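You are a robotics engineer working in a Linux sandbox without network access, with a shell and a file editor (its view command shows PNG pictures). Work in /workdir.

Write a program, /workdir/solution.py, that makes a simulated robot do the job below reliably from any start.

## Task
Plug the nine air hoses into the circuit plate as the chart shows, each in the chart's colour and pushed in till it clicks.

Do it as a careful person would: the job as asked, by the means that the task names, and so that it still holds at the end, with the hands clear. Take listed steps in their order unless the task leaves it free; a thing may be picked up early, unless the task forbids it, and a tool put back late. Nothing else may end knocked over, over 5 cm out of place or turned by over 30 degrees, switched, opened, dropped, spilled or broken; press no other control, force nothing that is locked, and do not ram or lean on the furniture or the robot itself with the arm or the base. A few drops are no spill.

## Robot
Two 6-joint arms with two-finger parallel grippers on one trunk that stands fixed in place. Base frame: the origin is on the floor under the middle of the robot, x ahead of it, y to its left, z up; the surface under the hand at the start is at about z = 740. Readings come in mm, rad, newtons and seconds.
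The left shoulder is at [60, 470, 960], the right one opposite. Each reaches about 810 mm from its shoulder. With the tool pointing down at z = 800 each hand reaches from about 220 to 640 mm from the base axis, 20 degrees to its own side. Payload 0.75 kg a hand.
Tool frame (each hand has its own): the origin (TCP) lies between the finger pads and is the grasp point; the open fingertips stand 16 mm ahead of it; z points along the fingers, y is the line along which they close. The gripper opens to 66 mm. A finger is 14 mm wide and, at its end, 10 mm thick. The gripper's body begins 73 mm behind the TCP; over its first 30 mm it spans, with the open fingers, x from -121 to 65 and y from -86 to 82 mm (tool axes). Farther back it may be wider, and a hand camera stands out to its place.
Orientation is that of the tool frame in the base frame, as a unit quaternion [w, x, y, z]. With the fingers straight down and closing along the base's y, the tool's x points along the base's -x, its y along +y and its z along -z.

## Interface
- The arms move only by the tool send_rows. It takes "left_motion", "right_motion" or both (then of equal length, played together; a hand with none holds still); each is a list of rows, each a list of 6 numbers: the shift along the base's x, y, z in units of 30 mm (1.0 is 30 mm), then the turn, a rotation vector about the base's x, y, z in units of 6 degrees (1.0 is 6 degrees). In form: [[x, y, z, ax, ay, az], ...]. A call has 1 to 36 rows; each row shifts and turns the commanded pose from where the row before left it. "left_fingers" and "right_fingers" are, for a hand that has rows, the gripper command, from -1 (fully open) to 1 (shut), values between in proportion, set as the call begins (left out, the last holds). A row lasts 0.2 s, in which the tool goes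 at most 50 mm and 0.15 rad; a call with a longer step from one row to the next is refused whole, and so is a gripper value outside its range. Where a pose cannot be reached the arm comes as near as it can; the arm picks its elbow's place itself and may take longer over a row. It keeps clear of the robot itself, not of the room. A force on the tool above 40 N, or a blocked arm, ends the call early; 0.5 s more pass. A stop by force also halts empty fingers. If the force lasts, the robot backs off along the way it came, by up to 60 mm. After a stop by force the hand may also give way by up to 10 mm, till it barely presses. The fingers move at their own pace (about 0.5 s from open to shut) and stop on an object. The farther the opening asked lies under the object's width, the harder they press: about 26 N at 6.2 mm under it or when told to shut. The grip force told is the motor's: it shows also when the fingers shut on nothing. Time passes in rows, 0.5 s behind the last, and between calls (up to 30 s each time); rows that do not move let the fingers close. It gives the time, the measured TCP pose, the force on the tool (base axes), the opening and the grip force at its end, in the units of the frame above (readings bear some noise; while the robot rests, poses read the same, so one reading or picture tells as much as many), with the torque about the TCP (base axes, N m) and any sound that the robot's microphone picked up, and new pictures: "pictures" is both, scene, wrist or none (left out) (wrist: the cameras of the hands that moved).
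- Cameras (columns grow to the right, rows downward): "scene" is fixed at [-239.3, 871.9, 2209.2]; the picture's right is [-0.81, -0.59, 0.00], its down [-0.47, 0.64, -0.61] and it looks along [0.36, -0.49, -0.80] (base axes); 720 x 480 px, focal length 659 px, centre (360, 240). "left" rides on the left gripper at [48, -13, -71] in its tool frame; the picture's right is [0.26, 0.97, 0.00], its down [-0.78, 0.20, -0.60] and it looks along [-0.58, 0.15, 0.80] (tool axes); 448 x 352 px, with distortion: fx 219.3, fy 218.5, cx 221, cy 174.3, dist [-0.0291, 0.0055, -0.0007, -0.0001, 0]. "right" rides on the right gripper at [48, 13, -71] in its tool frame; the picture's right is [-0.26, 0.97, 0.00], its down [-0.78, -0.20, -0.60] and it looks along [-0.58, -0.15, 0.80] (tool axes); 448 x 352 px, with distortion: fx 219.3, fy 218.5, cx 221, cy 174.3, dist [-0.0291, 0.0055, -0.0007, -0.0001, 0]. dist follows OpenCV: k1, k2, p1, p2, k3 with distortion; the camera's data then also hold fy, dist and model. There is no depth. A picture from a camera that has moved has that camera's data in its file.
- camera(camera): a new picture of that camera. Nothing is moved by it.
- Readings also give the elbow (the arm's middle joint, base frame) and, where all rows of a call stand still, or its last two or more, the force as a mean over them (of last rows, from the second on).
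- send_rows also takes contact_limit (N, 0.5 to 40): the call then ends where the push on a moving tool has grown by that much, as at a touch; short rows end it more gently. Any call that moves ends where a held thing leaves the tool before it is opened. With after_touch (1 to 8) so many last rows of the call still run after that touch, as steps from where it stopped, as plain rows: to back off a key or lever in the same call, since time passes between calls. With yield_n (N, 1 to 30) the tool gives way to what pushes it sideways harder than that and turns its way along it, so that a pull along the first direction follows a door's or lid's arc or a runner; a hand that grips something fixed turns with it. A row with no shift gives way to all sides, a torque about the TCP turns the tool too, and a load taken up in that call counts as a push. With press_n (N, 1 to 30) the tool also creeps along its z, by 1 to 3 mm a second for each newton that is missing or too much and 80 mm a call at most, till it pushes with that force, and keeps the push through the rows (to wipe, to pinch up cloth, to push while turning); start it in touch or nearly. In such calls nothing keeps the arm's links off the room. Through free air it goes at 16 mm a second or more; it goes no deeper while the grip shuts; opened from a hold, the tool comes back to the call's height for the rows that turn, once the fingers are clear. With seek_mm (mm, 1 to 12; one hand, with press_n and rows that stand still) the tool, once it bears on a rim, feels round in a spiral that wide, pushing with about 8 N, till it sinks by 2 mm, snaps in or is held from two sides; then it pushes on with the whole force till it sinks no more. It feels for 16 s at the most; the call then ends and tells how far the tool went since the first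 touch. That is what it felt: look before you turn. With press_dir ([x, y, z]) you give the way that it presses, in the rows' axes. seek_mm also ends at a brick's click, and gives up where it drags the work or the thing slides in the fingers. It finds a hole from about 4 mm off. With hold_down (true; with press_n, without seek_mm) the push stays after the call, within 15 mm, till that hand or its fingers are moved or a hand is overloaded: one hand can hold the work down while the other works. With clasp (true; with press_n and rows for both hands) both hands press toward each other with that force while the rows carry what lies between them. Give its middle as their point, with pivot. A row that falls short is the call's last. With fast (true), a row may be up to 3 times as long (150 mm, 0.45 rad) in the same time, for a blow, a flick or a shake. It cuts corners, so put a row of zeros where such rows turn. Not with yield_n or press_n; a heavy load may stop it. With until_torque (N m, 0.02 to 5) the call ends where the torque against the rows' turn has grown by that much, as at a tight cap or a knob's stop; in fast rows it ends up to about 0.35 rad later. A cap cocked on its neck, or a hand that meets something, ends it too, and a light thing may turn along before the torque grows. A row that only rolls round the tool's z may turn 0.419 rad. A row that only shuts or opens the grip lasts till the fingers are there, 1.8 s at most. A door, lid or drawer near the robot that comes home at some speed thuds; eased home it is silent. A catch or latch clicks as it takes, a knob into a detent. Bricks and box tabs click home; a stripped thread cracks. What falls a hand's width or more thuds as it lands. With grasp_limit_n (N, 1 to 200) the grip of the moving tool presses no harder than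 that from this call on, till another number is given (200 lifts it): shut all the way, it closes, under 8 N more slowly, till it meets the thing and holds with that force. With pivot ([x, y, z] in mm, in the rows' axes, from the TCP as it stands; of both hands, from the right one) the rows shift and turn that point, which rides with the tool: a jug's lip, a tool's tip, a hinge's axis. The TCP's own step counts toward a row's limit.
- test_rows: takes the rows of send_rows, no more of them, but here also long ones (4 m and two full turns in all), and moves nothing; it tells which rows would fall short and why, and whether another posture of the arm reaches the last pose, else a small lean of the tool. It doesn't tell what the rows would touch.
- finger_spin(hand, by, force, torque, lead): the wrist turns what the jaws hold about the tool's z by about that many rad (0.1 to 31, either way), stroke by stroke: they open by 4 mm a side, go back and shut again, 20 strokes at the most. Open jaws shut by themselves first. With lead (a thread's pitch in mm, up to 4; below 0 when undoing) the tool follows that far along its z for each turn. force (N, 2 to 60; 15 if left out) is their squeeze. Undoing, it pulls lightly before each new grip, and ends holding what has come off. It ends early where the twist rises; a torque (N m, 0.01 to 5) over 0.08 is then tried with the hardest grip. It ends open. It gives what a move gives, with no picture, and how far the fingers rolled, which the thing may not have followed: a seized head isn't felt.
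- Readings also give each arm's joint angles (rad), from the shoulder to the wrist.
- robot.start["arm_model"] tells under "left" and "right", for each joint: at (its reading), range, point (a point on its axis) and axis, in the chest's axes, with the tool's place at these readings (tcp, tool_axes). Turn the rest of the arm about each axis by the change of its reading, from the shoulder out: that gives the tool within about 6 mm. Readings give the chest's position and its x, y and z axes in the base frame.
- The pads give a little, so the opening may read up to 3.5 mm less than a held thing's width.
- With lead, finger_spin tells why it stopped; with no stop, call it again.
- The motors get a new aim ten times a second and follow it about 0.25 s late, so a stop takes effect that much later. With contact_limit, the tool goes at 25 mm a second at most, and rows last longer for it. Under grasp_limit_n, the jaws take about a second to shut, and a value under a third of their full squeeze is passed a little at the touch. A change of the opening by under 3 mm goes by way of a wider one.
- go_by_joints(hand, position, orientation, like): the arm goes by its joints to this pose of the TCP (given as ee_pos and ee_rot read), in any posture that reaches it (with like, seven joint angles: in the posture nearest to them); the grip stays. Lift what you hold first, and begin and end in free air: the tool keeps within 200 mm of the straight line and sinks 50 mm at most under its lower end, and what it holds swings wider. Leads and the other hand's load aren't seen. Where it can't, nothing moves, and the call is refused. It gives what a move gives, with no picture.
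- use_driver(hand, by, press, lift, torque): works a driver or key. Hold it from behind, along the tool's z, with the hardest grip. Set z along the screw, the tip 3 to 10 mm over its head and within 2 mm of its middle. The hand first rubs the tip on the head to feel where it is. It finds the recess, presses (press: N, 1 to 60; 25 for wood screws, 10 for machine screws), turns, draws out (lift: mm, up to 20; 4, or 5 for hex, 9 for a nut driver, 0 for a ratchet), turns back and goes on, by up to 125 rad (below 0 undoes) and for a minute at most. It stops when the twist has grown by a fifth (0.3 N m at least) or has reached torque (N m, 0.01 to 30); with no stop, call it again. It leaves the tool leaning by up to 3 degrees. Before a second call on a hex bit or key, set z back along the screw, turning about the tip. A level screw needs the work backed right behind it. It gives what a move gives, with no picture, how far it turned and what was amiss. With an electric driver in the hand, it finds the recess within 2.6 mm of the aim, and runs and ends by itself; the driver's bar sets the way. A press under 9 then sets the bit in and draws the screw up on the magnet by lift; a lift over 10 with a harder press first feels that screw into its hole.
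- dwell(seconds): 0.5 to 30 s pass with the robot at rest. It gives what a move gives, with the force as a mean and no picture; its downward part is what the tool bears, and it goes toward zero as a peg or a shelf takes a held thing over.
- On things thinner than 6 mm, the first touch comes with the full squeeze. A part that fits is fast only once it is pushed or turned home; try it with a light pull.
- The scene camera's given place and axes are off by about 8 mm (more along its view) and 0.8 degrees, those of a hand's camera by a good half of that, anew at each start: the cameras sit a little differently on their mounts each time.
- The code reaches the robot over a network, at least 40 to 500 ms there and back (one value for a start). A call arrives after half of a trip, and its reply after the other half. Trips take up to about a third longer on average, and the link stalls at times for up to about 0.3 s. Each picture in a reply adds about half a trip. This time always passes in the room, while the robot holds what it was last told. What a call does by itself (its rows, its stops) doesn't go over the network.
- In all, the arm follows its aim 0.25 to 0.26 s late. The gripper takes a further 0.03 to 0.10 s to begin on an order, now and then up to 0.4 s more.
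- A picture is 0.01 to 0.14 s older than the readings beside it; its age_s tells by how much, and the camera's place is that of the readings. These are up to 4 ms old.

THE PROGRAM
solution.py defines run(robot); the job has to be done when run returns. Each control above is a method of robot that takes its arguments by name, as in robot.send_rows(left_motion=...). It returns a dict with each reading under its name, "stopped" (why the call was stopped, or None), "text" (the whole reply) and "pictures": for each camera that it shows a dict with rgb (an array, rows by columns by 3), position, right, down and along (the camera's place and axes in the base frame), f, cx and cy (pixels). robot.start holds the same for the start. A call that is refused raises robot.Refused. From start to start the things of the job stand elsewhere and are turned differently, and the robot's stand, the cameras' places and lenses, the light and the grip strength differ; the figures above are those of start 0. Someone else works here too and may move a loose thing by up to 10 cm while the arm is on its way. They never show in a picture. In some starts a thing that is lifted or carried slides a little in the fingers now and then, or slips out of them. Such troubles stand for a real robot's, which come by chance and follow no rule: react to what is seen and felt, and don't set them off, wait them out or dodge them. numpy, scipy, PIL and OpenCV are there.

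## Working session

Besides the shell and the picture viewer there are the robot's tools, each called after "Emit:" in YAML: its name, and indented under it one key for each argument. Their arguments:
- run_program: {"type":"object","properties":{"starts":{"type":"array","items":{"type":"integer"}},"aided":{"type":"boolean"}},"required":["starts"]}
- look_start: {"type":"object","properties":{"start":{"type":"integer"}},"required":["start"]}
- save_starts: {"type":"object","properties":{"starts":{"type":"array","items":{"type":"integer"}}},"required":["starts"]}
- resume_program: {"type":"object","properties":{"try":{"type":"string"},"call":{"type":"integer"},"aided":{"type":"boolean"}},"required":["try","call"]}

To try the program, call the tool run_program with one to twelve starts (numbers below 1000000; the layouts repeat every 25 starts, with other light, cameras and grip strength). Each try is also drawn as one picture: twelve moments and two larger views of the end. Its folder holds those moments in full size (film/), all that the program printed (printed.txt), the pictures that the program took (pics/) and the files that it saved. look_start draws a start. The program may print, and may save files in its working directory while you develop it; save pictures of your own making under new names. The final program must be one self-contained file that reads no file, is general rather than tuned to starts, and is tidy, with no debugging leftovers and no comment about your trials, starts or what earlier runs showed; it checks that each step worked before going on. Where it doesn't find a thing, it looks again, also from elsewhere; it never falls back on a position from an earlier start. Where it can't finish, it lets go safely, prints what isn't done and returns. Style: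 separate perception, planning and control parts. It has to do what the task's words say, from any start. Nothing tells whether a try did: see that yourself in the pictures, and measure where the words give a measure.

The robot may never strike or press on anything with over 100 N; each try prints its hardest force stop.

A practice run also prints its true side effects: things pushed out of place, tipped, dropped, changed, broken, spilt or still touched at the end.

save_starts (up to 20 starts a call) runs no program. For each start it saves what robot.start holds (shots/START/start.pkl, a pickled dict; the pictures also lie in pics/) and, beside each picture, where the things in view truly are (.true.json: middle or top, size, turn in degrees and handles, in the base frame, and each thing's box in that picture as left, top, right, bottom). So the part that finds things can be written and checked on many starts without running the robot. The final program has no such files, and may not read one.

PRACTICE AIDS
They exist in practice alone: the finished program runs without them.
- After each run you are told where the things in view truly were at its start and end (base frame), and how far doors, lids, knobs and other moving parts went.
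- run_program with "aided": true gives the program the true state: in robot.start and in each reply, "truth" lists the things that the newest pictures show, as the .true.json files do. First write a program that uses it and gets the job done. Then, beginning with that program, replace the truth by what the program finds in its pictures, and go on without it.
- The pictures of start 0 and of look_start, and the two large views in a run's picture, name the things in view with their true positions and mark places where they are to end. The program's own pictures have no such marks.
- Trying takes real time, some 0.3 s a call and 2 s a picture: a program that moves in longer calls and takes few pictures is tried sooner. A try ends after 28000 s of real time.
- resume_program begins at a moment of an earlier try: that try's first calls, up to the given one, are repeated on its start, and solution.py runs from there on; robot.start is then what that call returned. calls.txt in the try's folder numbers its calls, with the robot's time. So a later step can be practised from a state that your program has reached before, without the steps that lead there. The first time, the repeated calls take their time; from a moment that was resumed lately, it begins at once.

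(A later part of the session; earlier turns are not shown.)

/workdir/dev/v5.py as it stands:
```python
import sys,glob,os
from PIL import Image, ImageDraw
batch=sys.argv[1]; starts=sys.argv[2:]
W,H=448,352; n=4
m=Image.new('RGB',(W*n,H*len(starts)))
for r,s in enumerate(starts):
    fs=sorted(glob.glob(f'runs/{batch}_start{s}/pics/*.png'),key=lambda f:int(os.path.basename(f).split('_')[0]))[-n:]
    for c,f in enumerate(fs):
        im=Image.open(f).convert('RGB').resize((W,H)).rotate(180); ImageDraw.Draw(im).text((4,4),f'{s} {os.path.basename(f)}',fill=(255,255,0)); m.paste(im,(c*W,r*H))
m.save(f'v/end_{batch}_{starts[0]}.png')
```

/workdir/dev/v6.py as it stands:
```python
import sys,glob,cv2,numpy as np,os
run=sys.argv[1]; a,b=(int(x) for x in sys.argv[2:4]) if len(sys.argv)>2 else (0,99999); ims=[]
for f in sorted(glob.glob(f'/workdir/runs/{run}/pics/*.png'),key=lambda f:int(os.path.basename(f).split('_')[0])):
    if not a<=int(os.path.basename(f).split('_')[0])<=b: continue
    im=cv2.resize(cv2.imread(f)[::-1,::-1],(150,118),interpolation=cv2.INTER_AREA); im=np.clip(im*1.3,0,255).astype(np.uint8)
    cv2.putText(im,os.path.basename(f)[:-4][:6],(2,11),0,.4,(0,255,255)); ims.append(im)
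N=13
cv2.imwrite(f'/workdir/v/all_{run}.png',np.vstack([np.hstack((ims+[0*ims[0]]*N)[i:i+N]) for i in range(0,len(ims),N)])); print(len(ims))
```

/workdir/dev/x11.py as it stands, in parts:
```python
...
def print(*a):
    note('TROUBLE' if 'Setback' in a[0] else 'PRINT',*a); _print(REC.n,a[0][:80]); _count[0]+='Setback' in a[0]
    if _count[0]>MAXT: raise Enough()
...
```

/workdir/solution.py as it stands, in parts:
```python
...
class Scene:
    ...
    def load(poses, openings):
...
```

View /workdir/v/end_040_174.png

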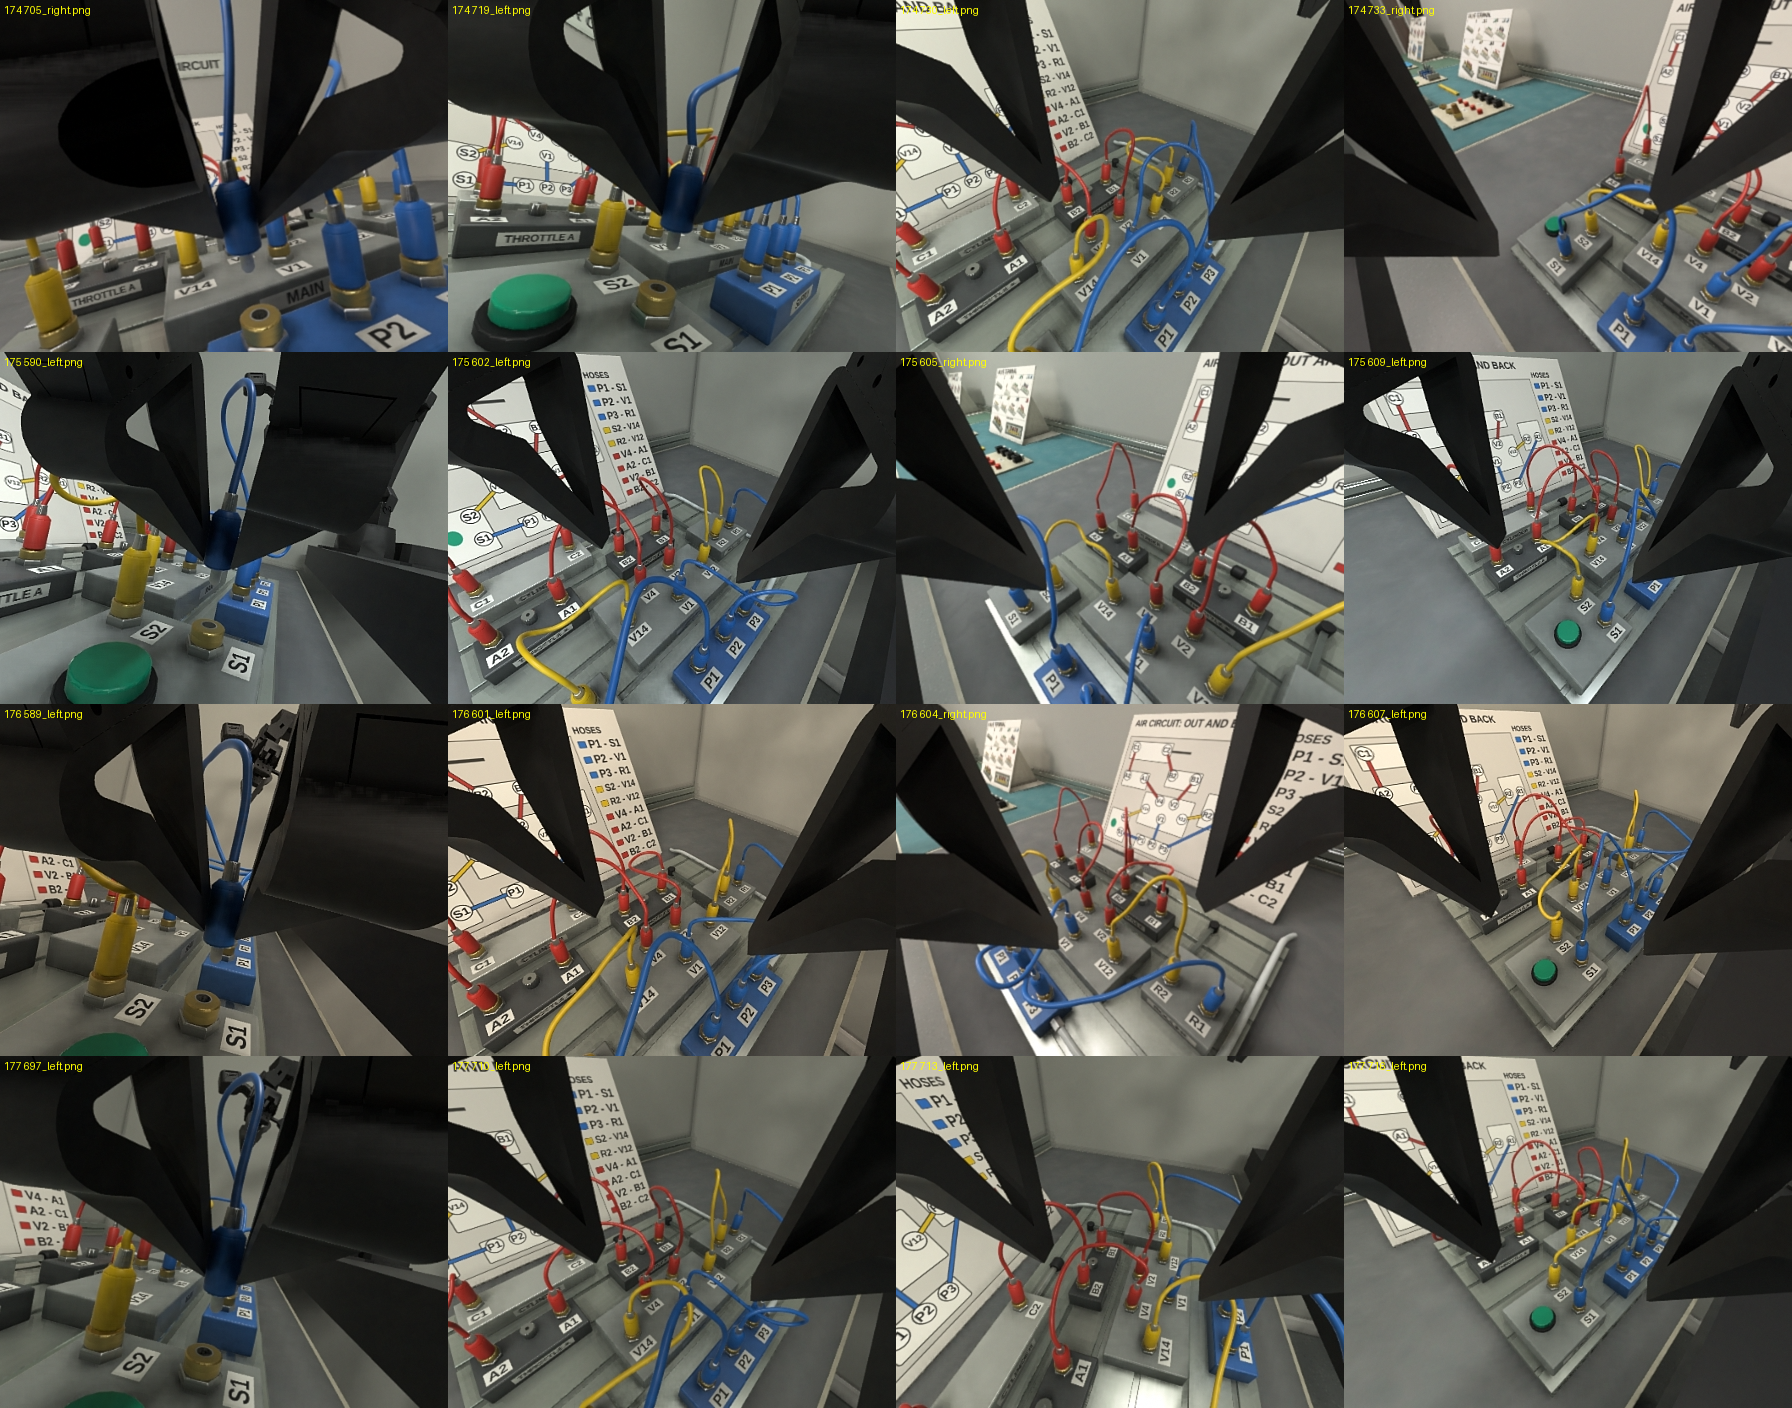

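View /workdir/v/end_040_179.png

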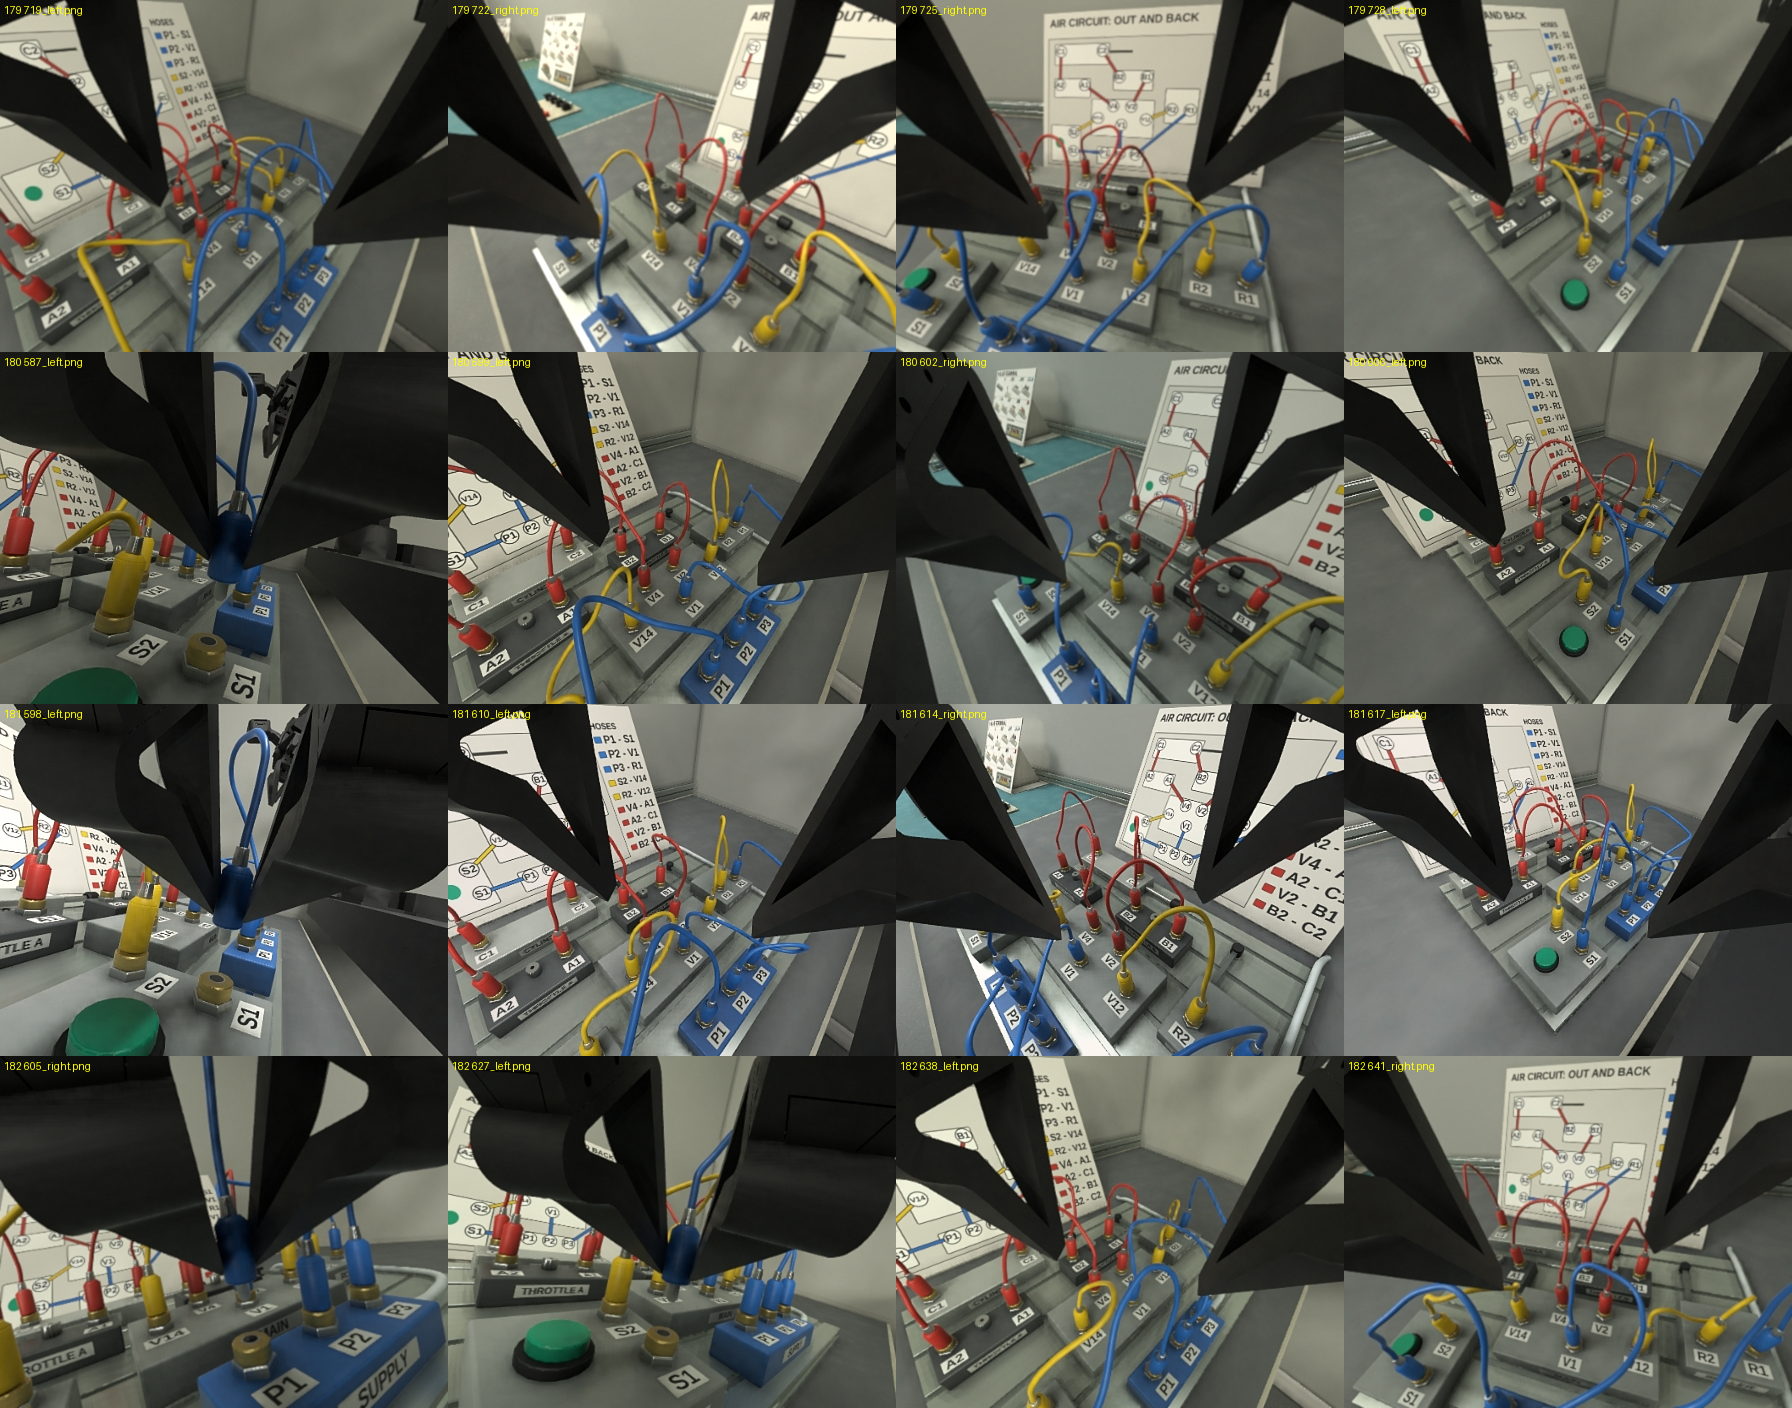

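View /workdir/v/end_040_183.png

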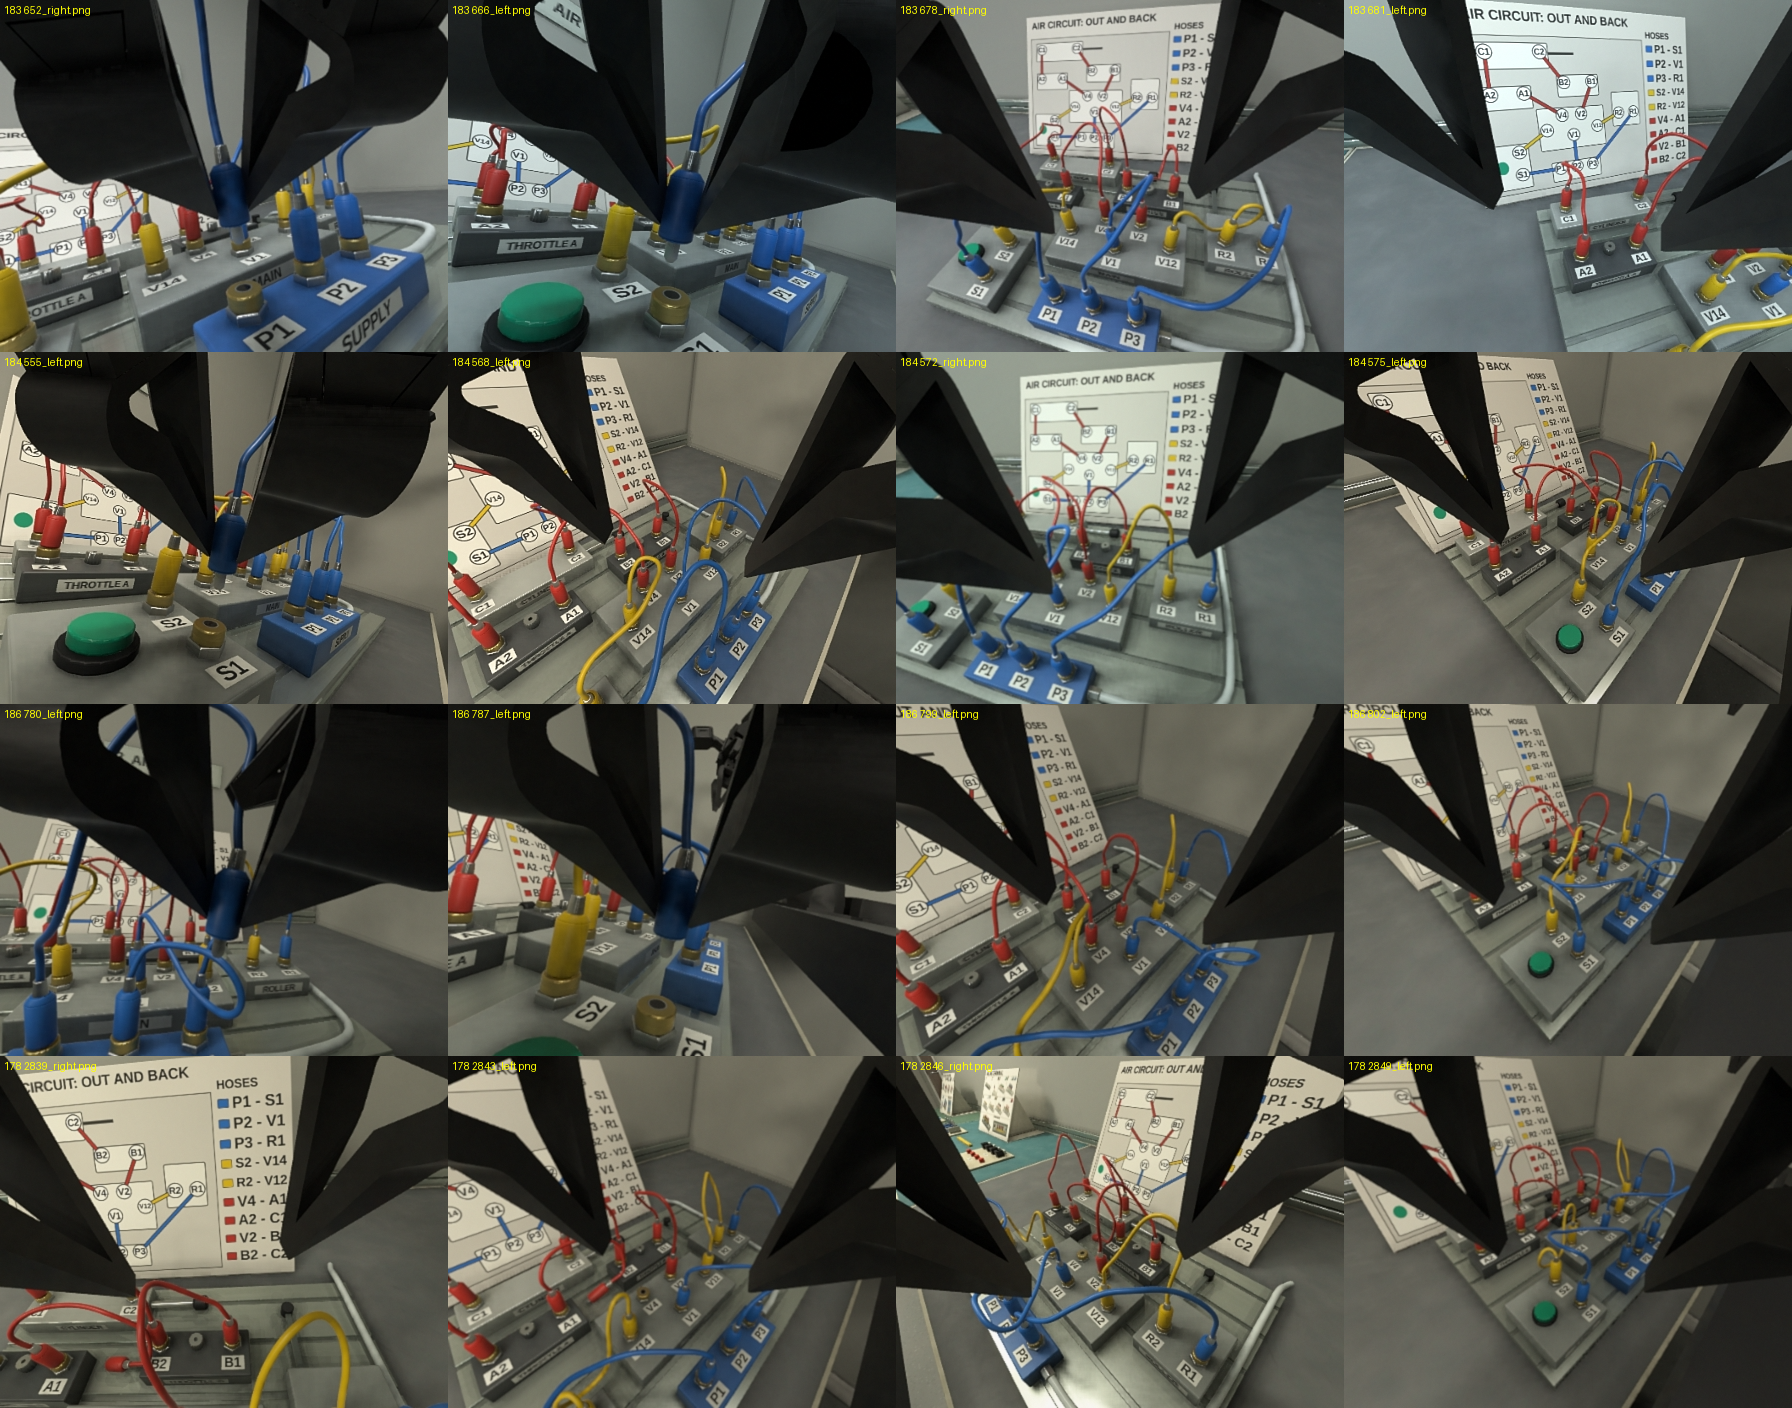

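```bash
cd /workdir; cp solution.py dev/solution_041.py; rm -rf dev/src_041; cp -r src dev/src_041; python3 - <<'EOF'
import pickle,glob
for f in glob.glob('/workdir/runs/038_start153/cp_*.pkl')[:4]:
    d=pickle.load(open(f,'rb'))
    def find(o,depth=0):
        if isinstance(o,dict):
            if 'readings' in o: return o['readings']
            for v in o.values():
                r=find(v,depth+1) if depth<4 else None
                if r: return r
    r=find(d); print(repr(r['t']))
EOF
awk 'length>130' solution.py | wc -l
```

```text
469.8
1355.0
521.2
1779.2
0
```

Emit:
run_program:
  starts: [178,185,187,188,190,192,195,198,199,202,203,211]
  aided: false

```text
start 178: the program ran to its end; ended at 1268 s after 552 calls; force stops 0; side effects: none; picture: runs/041_start178/film.png
truly, at the start (base frame, mm): air hose middle [447.0, 370.0, 743.0]; hose plug middle [303.0, 374.0, 747.0], turned -98.0 degrees; hose plug middle [592.0, 373.0, 747.0], turned -90.0 degrees; air hose middle [526.0, 347.0, 744.0]; hose plug middle [405.0, 425.0, 747.0], turned -128.0 degrees; hose plug middle [658.0, 288.0, 747.0], turned -113.0 degrees; air hose middle [383.0, 311.0, 743.0]; hose plug middle [239.0, 290.0, 747.0], turned -81.0 degrees; hose plug middle [527.0, 326.0, 747.0], turned -87.0 degrees; air hose middle [404.0, 225.0, 743.0]; hose plug middle [284.0, 223.0, 747.0], turned -89.0 degrees; hose plug middle [524.0, 228.0, 747.0], turned -89.0 degrees; air hose middle [385.0, 174.0, 743.0]; hose plug middle [265.0, 179.0, 747.0], turned -92.0 degrees; hose plug middle [505.0, 170.0, 747.0], turned -92.0 degrees; air hose middle [354.0, -348.0, 744.0]
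truly, at the end (base frame, mm): air hose middle [311.0, 23.0, 876.0]; hose plug middle [293.0, 63.0, 805.0], turned -145.0 degrees; hose plug middle [293.0, -28.0, 806.0], turned 9.0 degrees; air hose middle [329.0, -183.0, 862.0]; hose plug middle [293.0, -112.0, 805.0], turned 152.0 degrees; hose plug middle [400.0, -242.0, 806.0], turned -112.0 degrees; air hose middle [312.0, -104.0, 846.0]; hose plug middle [360.0, -70.0, 805.0], turned -71.0 degrees; hose plug middle [293.0, -70.0, 806.0], turned 4.0 degrees; air hose middle [399.0, -168.0, 870.0]; hose plug middle [374.0, -134.0, 805.0], turned -116.0 degrees; hose plug middle [398.0, -198.0, 805.0], turned 149.0 degrees; air hose middle [356.0, 0.0, 847.0]; hose plug middle [375.0, -6.0, 805.0], turned -162.0 degrees; hose plug middle [338.0, 62.0, 805.0], turned 102.0 degrees; air hose middle [494.0, -40.0, 870.0]
All nine hoses are plugged in.

start 185: the program ran to its end; ended at 1187 s after 565 calls; force stops 0; side effects: none; picture: runs/041_start185/film.png
truly, at the start (base frame, mm): air hose middle [529.0, 296.0, 743.0]; hose plug middle [384.0, 294.0, 747.0], turned -89.0 degrees; hose plug middle [674.0, 297.0, 747.0], turned -89.0 degrees; air hose middle [452.0, 284.0, 743.0]; hose plug middle [307.0, 286.0, 747.0], turned -91.0 degrees; hose plug middle [597.0, 281.0, 747.0], turned -91.0 degrees; air hose middle [559.0, 201.0, 743.0]; hose plug middle [415.0, 221.0, 747.0], turned -98.0 degrees; hose plug middle [702.0, 181.0, 747.0], turned -98.0 degrees; air hose middle [460.0, 181.0, 743.0]; hose plug middle [340.0, 178.0, 747.0], turned -88.0 degrees; hose plug middle [580.0, 184.0, 747.0], turned -88.0 degrees; air hose middle [464.0, 132.0, 743.0]; hose plug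 middle [344.0, 141.0, 747.0], turned -94.0 degrees; hose plug middle [584.0, 123.0, 747.0], turned -94.0 degrees; air hose middle [436.0, -376.0, 743.0]
truly, at the end (base frame, mm): air hose middle [349.0, -45.0, 880.0]; hose plug middle [342.0, -78.0, 805.0], turned -108.0 degrees; hose plug middle [342.0, 14.0, 805.0], turned 36.0 degrees; air hose middle [386.0, -143.0, 874.0]; hose plug middle [342.0, -120.0, 805.0], turned -105.0 degrees; hose plug middle [410.0, -119.0, 805.0], turned 57.0 degrees; air hose middle [402.0, -231.0, 872.0]; hose plug middle [343.0, -162.0, 806.0], turned -130.0 degrees; hose plug middle [450.0, -292.0, 805.0], turned -109.0 degrees; air hose middle [450.0, -233.0, 827.0]; hose plug middle [448.0, -248.0, 805.0], turned -147.0 degrees; hose plug middle [425.0, -184.0, 805.0], turned 147.0 degrees; air hose middle [398.0, -44.0, 851.0]; hose plug middle [425.0, -55.0, 805.0], turned -160.0 degrees; hose plug middle [387.0, 14.0, 805.0], turned 94.0 degrees; air hose middle [496.0, -66.0, 861.0]
All nine hoses are plugged in.

start 187: the program ran to its end; ended at 1171 s after 550 calls; force stops 0; side effects: none; picture: runs/041_start187/film.png
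truly, at the start (base frame, mm): air hose middle [442.0, 385.0, 743.0]; hose plug middle [297.0, 372.0, 747.0], turned -85.0 degrees; hose plug middle [587.0, 398.0, 747.0], turned -85.0 degrees; air hose middle [530.0, 338.0, 743.0]; hose plug middle [388.0, 306.0, 747.0], turned -81.0 degrees; hose plug middle [670.0, 376.0, 747.0], turned -75.0 degrees; air hose middle [445.0, 297.0, 743.0]; hose plug middle [300.0, 290.0, 747.0], turned -87.0 degrees; hose plug middle [590.0, 305.0, 747.0], turned -87.0 degrees; air hose middle [465.0, 251.0, 743.0]; hose plug middle [345.0, 242.0, 747.0], turned -86.0 degrees; hose plug middle [585.0, 260.0, 747.0], turned -86.0 degrees; air hose middle [353.0, 185.0, 743.0]; hose plug middle [233.0, 194.0, 747.0], turned -94.0 degrees; hose plug middle [473.0, 175.0, 747.0], turned -94.0 degrees; air hose middle [490.0, -382.0, 744.0]
truly, at the end (base frame, mm): air hose middle [304.0, 21.0, 880.0]; hose plug middle [293.0, -27.0, 805.0], turned -170.0 degrees; hose plug middle [293.0, 64.0, 805.0], turned 15.0 degrees; air hose middle [335.0, -189.0, 863.0]; hose plug middle [400.0, -242.0, 806.0], turned 4.0 degrees; hose plug middle [294.0, -113.0, 805.0], turned 4.0 degrees; air hose middle [302.0, -97.0, 855.0]; hose plug middle [360.0, -70.0, 806.0], turned -97.0 degrees; hose plug middle [293.0, -71.0, 805.0], turned 4.0 degrees; air hose middle [400.0, -170.0, 869.0]; hose plug middle [374.0, -134.0, 805.0], turned -118.0 degrees; hose plug middle [398.0, -198.0, 805.0], turned 144.0 degrees; air hose middle [366.0, 40.0, 826.0]; hose plug middle [375.0, -6.0, 806.0], turned -146.0 degrees; hose plug middle [337.0, 62.0, 805.0], turned 103.0 degrees; air hose middle [435.0, -4.0, 865.0]
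All nine hoses are plugged in.

start 188: the program ran to its end; ended at 1319 s after 623 calls; force stops 0; side effects: none; picture: runs/041_start188/film.png
truly, at the start (base frame, mm): air hose middle [467.0, 356.0, 743.0]; hose plug middle [327.0, 393.0, 747.0], turned -105.0 degrees; hose plug middle [608.0, 320.0, 747.0], turned -105.0 degrees; air hose middle [564.0, 259.0, 743.0]; hose plug middle [419.0, 272.0, 747.0], turned -95.0 degrees; hose plug middle [708.0, 246.0, 747.0], turned -95.0 degrees; air hose middle [457.0, 213.0, 743.0]; hose plug middle [312.0, 210.0, 747.0], turned -89.0 degrees; hose plug middle [603.0, 215.0, 747.0], turned -89.0 degrees; air hose middle [511.0, 159.0, 743.0]; hose plug middle [391.0, 168.0, 747.0], turned -94.0 degrees; hose plug middle [631.0, 151.0, 747.0], turned -94.0 degrees; air hose middle [401.0, 142.0, 743.0]; hose plug middle [283.0, 165.0, 747.0], turned -101.0 degrees; hose plug middle [519.0, 119.0, 747.0], turned -101.0 degrees; air hose middle [524.0, -431.0, 743.0]
truly, at the end (base frame, mm): air hose middle [360.0, -45.0, 878.0]; hose plug middle [343.0, 13.0, 805.0], turned -144.0 degrees; hose plug middle [342.0, -78.0, 805.0], turned 113.0 degrees; air hose middle [403.0, -230.0, 871.0]; hose plug middle [342.0, -162.0, 806.0], turned -130.0 degrees; hose plug middle [448.0, -292.0, 805.0], turned 166.0 degrees; air hose middle [388.0, -138.0, 877.0]; hose plug middle [342.0, -119.0, 805.0], turned -104.0 degrees; hose plug middle [411.0, -120.0, 805.0], turned 56.0 degrees; air hose middle [448.0, -239.0, 824.0]; hose plug middle [448.0, -248.0, 805.0], turned -170.0 degrees; hose plug middle [425.0, -186.0, 805.0], turned 178.0 degrees; air hose middle [421.0, -9.0, 856.0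]; hose plug middle [425.0, -56.0, 805.0], turned -130.0 degrees; hose plug middle [387.0, 14.0, 805.0], turned 90.0 degrees; air hose middle [541.0, 57.0, 871.0]
Setback: the hose lies out of reach
Setback: the hose lies out of reach
Setback: a move has failed: the way is out of reach
All nine hoses are plugged in.

start 190: the program ran to its end; ended at 1306 s after 615 calls; force stops 0; side effects: none; picture: runs/041_start190/film.png
truly, at the start (base frame, mm): air hose middle [487.0, 394.0, 743.0]; hose plug middle [345.0, 426.0, 747.0], turned -102.0 degrees; hose plug middle [629.0, 363.0, 747.0], turned -103.0 degrees; air hose middle [414.0, 336.0, 743.0]; hose plug middle [271.0, 320.0, 747.0], turned -79.0 degrees; hose plug middle [555.0, 315.0, 747.0], turned -109.0 degrees; air hose middle [468.0, 255.0, 743.0]; hose plug middle [323.0, 254.0, 747.0], turned -90.0 degrees; hose plug middle [614.0, 256.0, 747.0], turned -90.0 degrees; air hose middle [488.0, 232.0, 745.0]; hose plug middle [394.0, 300.0, 747.0], turned -137.0 degrees; hose plug middle [603.0, 214.0, 747.0], turned -86.0 degrees; air hose middle [418.0, 191.0, 743.0]; hose plug middle [298.0, 199.0, 747.0], turned -94.0 degrees; hose plug middle [538.0, 182.0, 747.0], turned -95.0 degrees; air hose middle [438.0, -336.0, 743.0]
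truly, at the end (base frame, mm): air hose middle [306.0, 15.0, 880.0]; hose plug middle [293.0, 64.0, 805.0], turned -168.0 degrees; hose plug middle [293.0, -28.0, 805.0], turned 12.0 degrees; air hose middle [311.0, -103.0, 849.0]; hose plug middle [294.0, -69.0, 805.0], turned -175.0 degrees; hose plug middle [360.0, -69.0, 805.0], turned 84.0 degrees; air hose middle [330.0, -186.0, 857.0]; hose plug middle [400.0, -242.0, 805.0], turned 0.0 degrees; hose plug middle [293.0, -112.0, 805.0], turned 5.0 degrees; air hose middle [374.0, 46.0, 839.0]; hose plug middle [375.0, -5.0, 805.0], turned 156.0 degrees; hose plug middle [337.0, 64.0, 805.0], turned 146.0 degrees; air hose middle [396.0, -169.0, 870.0]; hose plug middle [374.0, -134.0, 805.0], turned -124.0 degrees; hose plug middle [398.0, -198.0, 805.0], turned 144.0 degrees; air hose middle [491.0, 107.0, 871.0]
Setback: the plug has shifted in the fingers
All nine hoses are plugged in.

start 192: the program ran to its end; ended at 1381 s after 643 calls; force stops 0; side effects: none; picture: runs/041_start192/film.png
truly, at the start (base frame, mm): air hose middle [546.0, 340.0, 743.0]; hose plug middle [401.0, 346.0, 747.0], turned -93.0 degrees; hose plug middle [691.0, 333.0, 747.0], turned -93.0 degrees; air hose middle [530.0, 307.0, 744.0]; hose plug middle [463.0, 409.0, 747.0], turned -176.0 degrees; hose plug middle [663.0, 278.0, 747.0], turned -90.0 degrees; air hose middle [427.0, 302.0, 743.0]; hose plug middle [283.0, 303.0, 747.0], turned -90.0 degrees; hose plug middle [565.0, 270.0, 747.0], turned -116.0 degrees; air hose middle [521.0, 201.0, 744.0]; hose plug middle [402.0, 220.0, 748.0], turned -101.0 degrees; hose plug middle [640.0, 186.0, 747.0], turned -97.0 degrees;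 air hose middle [435.0, 209.0, 743.0]; hose plug middle [315.0, 220.0, 747.0], turned -95.0 degrees; hose plug middle [554.0, 191.0, 747.0], turned -104.0 degrees; air hose middle [493.0, -331.0, 743.0]
truly, at the end (base frame, mm): air hose middle [394.0, -87.0, 875.0]; hose plug middle [410.0, -70.0, 806.0], turned -104.0 degrees; hose plug middle [342.0, -69.0, 805.0], turned 113.0 degrees; air hose middle [354.0, 3.0, 878.0]; hose plug middle [342.0, -28.0, 805.0], turned -120.0 degrees; hose plug middle [343.0, 64.0, 805.0], turned 62.0 degrees; air hose middle [406.0, -174.0, 870.0]; hose plug middle [342.0, -112.0, 805.0], turned -118.0 degrees; hose plug middle [448.0, -241.0, 805.0], turned 171.0 degrees; air hose middle [422.0, 47.0, 844.0]; hose plug middle [424.0, -5.0, 806.0], turned -133.0 degrees; hose plug middle [387.0, 64.0, 805.0], turned 127.0 degrees; air hose middle [450.0, -171.0, 868.0]; hose plug middle [424.0, -134.0, 805.0], turned -123.0 degrees; hose plug middle [448.0, -198.0, 805.0], turned 135.0 degrees; air hose middle [545.0, 111.0, 870.0]
Setback: the plug has shifted in the fingers
Setback: the plug is not where it was
Setback: the plug is not where it was
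All nine hoses are plugged in.

start 195: the program ran to its end; ended at 1185 s after 601 calls; force stops 0; side effects: none; picture: runs/041_start195/film.png
truly, at the start (base frame, mm): air hose middle [580.0, 255.0, 744.0]; hose plug middle [456.0, 324.0, 747.0], turned -129.0 degrees; hose plug middle [720.0, 221.0, 747.0], turned -99.0 degrees; air hose middle [484.0, 271.0, 745.0]; hose plug middle [355.0, 321.0, 747.0], turned -101.0 degrees; hose plug middle [544.0, 163.0, 750.0], turned 179.0 degrees; air hose middle [423.0, 260.0, 746.0]; hose plug middle [282.0, 236.0, 747.0], turned -87.0 degrees; hose plug middle [550.0, 325.0, 748.0], turned -49.0 degrees; air hose middle [495.0, 157.0, 743.0]; hose plug middle [376.0, 149.0, 747.0], turned -94.0 degrees; hose plug middle [613.0, 165.0, 747.0], turned -94.0 degrees; air hose middle [424.0, 155.0, 744.0]; hose plug middle [310.0, 193.0, 747.0], turned -111.0 degrees; hose plug middle [537.0, 115.0, 747.0], turned -108.0 degrees; air hose middle [421.0, -393.0, 743.0]
truly, at the end (base frame, mm): air hose middle [396.0, -232.0, 869.0]; hose plug middle [343.0, -163.0, 805.0], turned -131.0 degrees; hose plug middle [448.0, -292.0, 805.0], turned 138.0 degrees; air hose middle [402.0, -140.0, 862.0]; hose plug middle [342.0, -120.0, 805.0], turned -24.0 degrees; hose plug middle [410.0, -120.0, 805.0], turned 58.0 degrees; air hose middle [340.0, -32.0, 883.0]; hose plug middle [342.0, -78.0, 805.0], turned 0.0 degrees; hose plug middle [343.0, 12.0, 805.0], turned -77.0 degrees; air hose middle [451.0, -234.0, 826.0]; hose plug middle [425.0, -185.0, 805.0], turned -76.0 degrees; hose plug middle [448.0, -248.0, 806.0], turned 61.0 degrees; air hose middle [400.0, -42.0, 857.0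]; hose plug middle [425.0, -57.0, 805.0], turned -70.0 degrees; hose plug middle [387.0, 14.0, 805.0], turned 6.0 degrees; air hose middle [542.0, 53.0, 870.0]
All nine hoses are plugged in.

start 198: the program ran to its end; ended at 1322 s after 612 calls; force stops 0; side effects: none; picture: runs/041_start198/film.png
truly, at the start (base frame, mm): air hose middle [474.0, 374.0, 743.0]; hose plug middle [329.0, 373.0, 747.0], turned -90.0 degrees; hose plug middle [619.0, 374.0, 747.0], turned -90.0 degrees; air hose middle [465.0, 321.0, 743.0]; hose plug middle [320.0, 329.0, 747.0], turned -93.0 degrees; hose plug middle [610.0, 313.0, 747.0], turned -93.0 degrees; air hose middle [489.0, 254.0, 743.0]; hose plug middle [345.0, 267.0, 747.0], turned -95.0 degrees; hose plug middle [634.0, 240.0, 747.0], turned -96.0 degrees; air hose middle [440.0, 206.0, 744.0]; hose plug middle [328.0, 161.0, 747.0], turned -62.0 degrees; hose plug middle [556.0, 232.0, 747.0], turned -86.0 degrees; air hose middle [363.0, 214.0, 743.0]; hose plug middle [245.0, 236.0, 747.0], turned -101.0 degrees; hose plug middle [482.0, 192.0, 747.0], turned -100.0 degrees; air hose middle [481.0, -350.0, 746.0]
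truly, at the end (base frame, mm): air hose middle [318.0, 27.0, 867.0]; hose plug middle [293.0, 64.0, 805.0], turned -111.0 degrees; hose plug middle [293.0, -27.0, 805.0], turned 18.0 degrees; air hose middle [298.0, -95.0, 836.0]; hose plug middle [360.0, -69.0, 805.0], turned -129.0 degrees; hose plug middle [293.0, -69.0, 806.0], turned 5.0 degrees; air hose middle [331.0, -185.0, 859.0]; hose plug middle [400.0, -242.0, 806.0], turned -3.0 degrees; hose plug middle [293.0, -111.0, 805.0], turned 4.0 degrees; air hose middle [398.0, -171.0, 869.0]; hose plug middle [398.0, -198.0, 806.0], turned -89.0 degrees; hose plug middle [375.0, -133.0, 805.0], turned 94.0 degrees; air hose middle [363.0, 24.0, 869.0]; hose plug middle [338.0, 63.0, 806.0], turned -97.0 degrees; hose plug middle [375.0, -5.0, 805.0], turned 27.0 degrees; air hose middle [434.0, -5.0, 866.0]
Setback: a move has failed: stopped in row 8 (right hand): the held thing left the tool; the commanded pose is now the measured one
Setback: a move has failed: stopped in row 1 (right hand): the held thing left the tool; the commanded pose is now the measured one
Setback: the plug has shifted in the fingers
All nine hoses are plugged in.

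start 199: the program ran to its end; ended at 1651 s after 777 calls; force stops 1, the hardest at 40 N; side effects: none; picture: runs/041_start199/film.png
truly, at the start (base frame, mm): air hose middle [569.0, 282.0, 743.0]; hose plug middle [430.0, 294.0, 747.0], turned -113.0 degrees; hose plug middle [712.0, 288.0, 747.0], turned -93.0 degrees; air hose middle [468.0, 305.0, 744.0]; hose plug middle [329.0, 344.0, 747.0], turned -103.0 degrees; hose plug middle [603.0, 251.0, 747.0], turned -116.0 degrees; air hose middle [585.0, 244.0, 751.0]; hose plug middle [578.0, 371.0, 747.0], turned 163.0 degrees; hose plug middle [689.0, 176.0, 748.0], turned -89.0 degrees; air hose middle [453.0, 202.0, 745.0]; hose plug middle [332.0, 207.0, 747.0], turned -92.0 degrees; hose plug middle [573.0, 205.0, 747.0], turned -90.0 degrees; air hose middle [428.0, 124.0, 743.0]; hose plug middle [308.0, 112.0, 747.0], turned -84.0 degrees; hose plug middle [548.0, 136.0, 747.0], turned -84.0 degrees; air hose middle [534.0, -385.0, 743.0]
truly, at the end (base frame, mm): air hose middle [380.0, -124.0, 882.0]; hose plug middle [341.0, -120.0, 806.0], turned -109.0 degrees; hose plug middle [410.0, -120.0, 805.0], turned 49.0 degrees; air hose middle [366.0, -32.0, 876.0]; hose plug middle [342.0, -78.0, 806.0], turned -16.0 degrees; hose plug middle [343.0, 14.0, 805.0], turned 33.0 degrees; air hose middle [396.0, -230.0, 870.0]; hose plug middle [342.0, -162.0, 805.0], turned -157.0 degrees; hose plug middle [448.0, -291.0, 806.0], turned 150.0 degrees; air hose middle [465.0, -211.0, 845.0]; hose plug middle [450.0, -248.0, 806.0], turned -114.0 degrees; hose plug middle [425.0, -184.0, 805.0], turned -150.0 degrees; air hose middle [394.0, -32.0, 866.0]; hose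 plug middle [387.0, 14.0, 805.0], turned -126.0 degrees; hose plug middle [425.0, -56.0, 805.0], turned 16.0 degrees; air hose middle [548.0, -99.0, 866.0]
Setback: a move has failed: the way is out of reach
Setback: something is in the way of the fingers
Setback: something is in the way of the fingers
All nine hoses are plugged in.

start 202: the program ran to its end; ended at 1408 s after 622 calls; force stops 0; side effects: none; picture: runs/041_start202/film.png
truly, at the start (base frame, mm): air hose middle [492.0, 298.0, 743.0]; hose plug middle [347.0, 286.0, 747.0], turned -86.0 degrees; hose plug middle [637.0, 310.0, 747.0], turned -85.0 degrees; air hose middle [412.0, 274.0, 750.0]; hose plug middle [275.0, 311.0, 747.0], turned -94.0 degrees; hose plug middle [528.0, 194.0, 750.0], turned -135.0 degrees; air hose middle [423.0, 258.0, 743.0]; hose plug middle [278.0, 256.0, 747.0], turned -89.0 degrees; hose plug middle [568.0, 260.0, 747.0], turned -89.0 degrees; air hose middle [380.0, 217.0, 743.0]; hose plug middle [259.0, 216.0, 747.0], turned -90.0 degrees; hose plug middle [500.0, 215.0, 747.0], turned -90.0 degrees; air hose middle [420.0, 170.0, 743.0]; hose plug middle [300.0, 167.0, 747.0], turned -88.0 degrees; hose plug middle [540.0, 171.0, 747.0], turned -90.0 degrees; air hose middle [533.0, -331.0, 748.0]
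truly, at the end (base frame, mm): air hose middle [298.0, -91.0, 835.0]; hose plug middle [360.0, -70.0, 805.0], turned -139.0 degrees; hose plug middle [293.0, -70.0, 805.0], turned 3.0 degrees; air hose middle [298.0, 11.0, 878.0]; hose plug middle [293.0, 63.0, 805.0], turned 94.0 degrees; hose plug middle [293.0, -28.0, 805.0], turned 127.0 degrees; air hose middle [335.0, -188.0, 863.0]; hose plug middle [400.0, -242.0, 805.0], turned 3.0 degrees; hose plug middle [293.0, -112.0, 805.0], turned 4.0 degrees; air hose middle [401.0, -170.0, 869.0]; hose plug middle [375.0, -135.0, 805.0], turned -96.0 degrees; hose plug middle [398.0, -197.0, 805.0], turned 128.0 degrees; air hose middle [345.0, 3.0, 858.0]; hose plug middle [338.0, 62.0, 805.0], turned -109.0 degrees; hose plug middle [375.0, -5.0, 806.0], turned 19.0 degrees; air hose middle [436.0, -15.0, 865.0]
All nine hoses are plugged in.

start 203: the program ran to its end; ended at 1156 s after 549 calls; force stops 0; side effects: none; picture: runs/041_start203/film.png
truly, at the start (base frame, mm): air hose middle [447.0, 370.0, 743.0]; hose plug middle [303.0, 374.0, 747.0], turned -98.0 degrees; hose plug middle [592.0, 373.0, 747.0], turned -90.0 degrees; air hose middle [526.0, 347.0, 744.0]; hose plug middle [405.0, 425.0, 747.0], turned -128.0 degrees; hose plug middle [658.0, 288.0, 747.0], turned -113.0 degrees; air hose middle [383.0, 311.0, 743.0]; hose plug middle [239.0, 290.0, 747.0], turned -81.0 degrees; hose plug middle [527.0, 326.0, 747.0], turned -87.0 degrees; air hose middle [404.0, 225.0, 743.0]; hose plug middle [284.0, 223.0, 747.0], turned -89.0 degrees; hose plug middle [524.0, 228.0, 747.0], turned -89.0 degrees; air hose middle [385.0, 174.0, 743.0]; hose plug middle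 [265.0, 179.0, 747.0], turned -92.0 degrees; hose plug middle [505.0, 170.0, 747.0], turned -92.0 degrees; air hose middle [354.0, -348.0, 744.0]
truly, at the end (base frame, mm): air hose middle [297.0, 11.0, 882.0]; hose plug middle [293.0, 63.0, 805.0], turned -171.0 degrees; hose plug middle [293.0, -28.0, 805.0], turned 19.0 degrees; air hose middle [330.0, -185.0, 865.0]; hose plug middle [293.0, -112.0, 805.0], turned 154.0 degrees; hose plug middle [399.0, -242.0, 806.0], turned -120.0 degrees; air hose middle [311.0, -101.0, 854.0]; hose plug middle [360.0, -70.0, 806.0], turned -50.0 degrees; hose plug middle [293.0, -70.0, 805.0], turned -24.0 degrees; air hose middle [400.0, -169.0, 870.0]; hose plug middle [375.0, -134.0, 805.0], turned -116.0 degrees; hose plug middle [398.0, -198.0, 805.0], turned 148.0 degrees; air hose middle [369.0, 46.0, 843.0]; hose plug middle [375.0, -6.0, 805.0], turned -145.0 degrees; hose plug middle [338.0, 63.0, 805.0], turned 113.0 degrees; air hose middle [490.0, -40.0, 870.0]
All nine hoses are plugged in.

start 211: the program ran to its end; ended at 1284 s after 588 calls; force stops 0; side effects: none; picture: runs/041_start211/film.png
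truly, at the start (base frame, mm): air hose middle [543.0, 291.0, 743.0]; hose plug middle [405.0, 336.0, 747.0], turned -108.0 degrees; hose plug middle [681.0, 246.0, 747.0], turned -108.0 degrees; air hose middle [500.0, 360.0, 743.0]; hose plug middle [363.0, 409.0, 747.0], turned -109.0 degrees; hose plug middle [636.0, 312.0, 747.0], turned -110.0 degrees; air hose middle [377.0, 273.0, 743.0]; hose plug middle [232.0, 288.0, 747.0], turned -96.0 degrees; hose plug middle [521.0, 259.0, 747.0], turned -96.0 degrees; air hose middle [393.0, 211.0, 743.0]; hose plug middle [273.0, 210.0, 747.0], turned -90.0 degrees; hose plug middle [514.0, 211.0, 747.0], turned -90.0 degrees; air hose middle [401.0, 180.0, 743.0]; hose plug middle [281.0, 180.0, 747.0], turned -90.0 degrees; hose plug middle [521.0, 180.0, 747.0], turned -90.0 degrees; air hose middle [504.0, -321.0, 743.0]
truly, at the end (base frame, mm): air hose middle [300.0, -94.0, 842.0]; hose plug middle [293.0, -70.0, 805.0], turned -174.0 degrees; hose plug middle [360.0, -70.0, 805.0], turned 73.0 degrees; air hose middle [346.0, -183.0, 871.0]; hose plug middle [400.0, -242.0, 805.0], turned 80.0 degrees; hose plug middle [293.0, -112.0, 805.0], turned 6.0 degrees; air hose middle [316.0, 28.0, 870.0]; hose plug middle [293.0, 64.0, 806.0], turned -133.0 degrees; hose plug middle [293.0, -28.0, 805.0], turned 9.0 degrees; air hose middle [396.0, -171.0, 871.0]; hose plug middle [400.0, -198.0, 806.0], turned 17.0 degrees; hose plug middle [375.0, -134.0, 805.0], turned 63.0 degrees; air hose middle [353.0, 2.0, 844.0]; hose plug middle [375.0, -6.0, 805.0], turned -146.0 degrees; hose plug middle [338.0, 62.0, 805.0], turned 108.0 degrees; air hose middle [435.0, -13.0, 867.0]
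Setback: the hose lies out of reach
All nine hoses are plugged in.
```

```bash
cd /workdir; cmp solution.py dev/solution_041.py && echo same; for g in "178 185 187 188" "190 192 195 198" "199 202 203 211"; do python3 dev/v5.py 041 $g; done; python3 dev/v6.py 041_start198; ls -la v/end_041_* v/all_041_*
```

```text
same
132
-rw-r--r-- 1 agent agent 3974219 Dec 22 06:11 v/all_041_start198.png
-rw-r--r-- 1 agent agent 3480920 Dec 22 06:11 v/end_041_178.png
-rw-r--r-- 1 agent agent 3386114 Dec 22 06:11 v/end_041_190.png
-rw-r--r-- 1 agent agent 3442926 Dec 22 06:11 v/end_041_199.png
```

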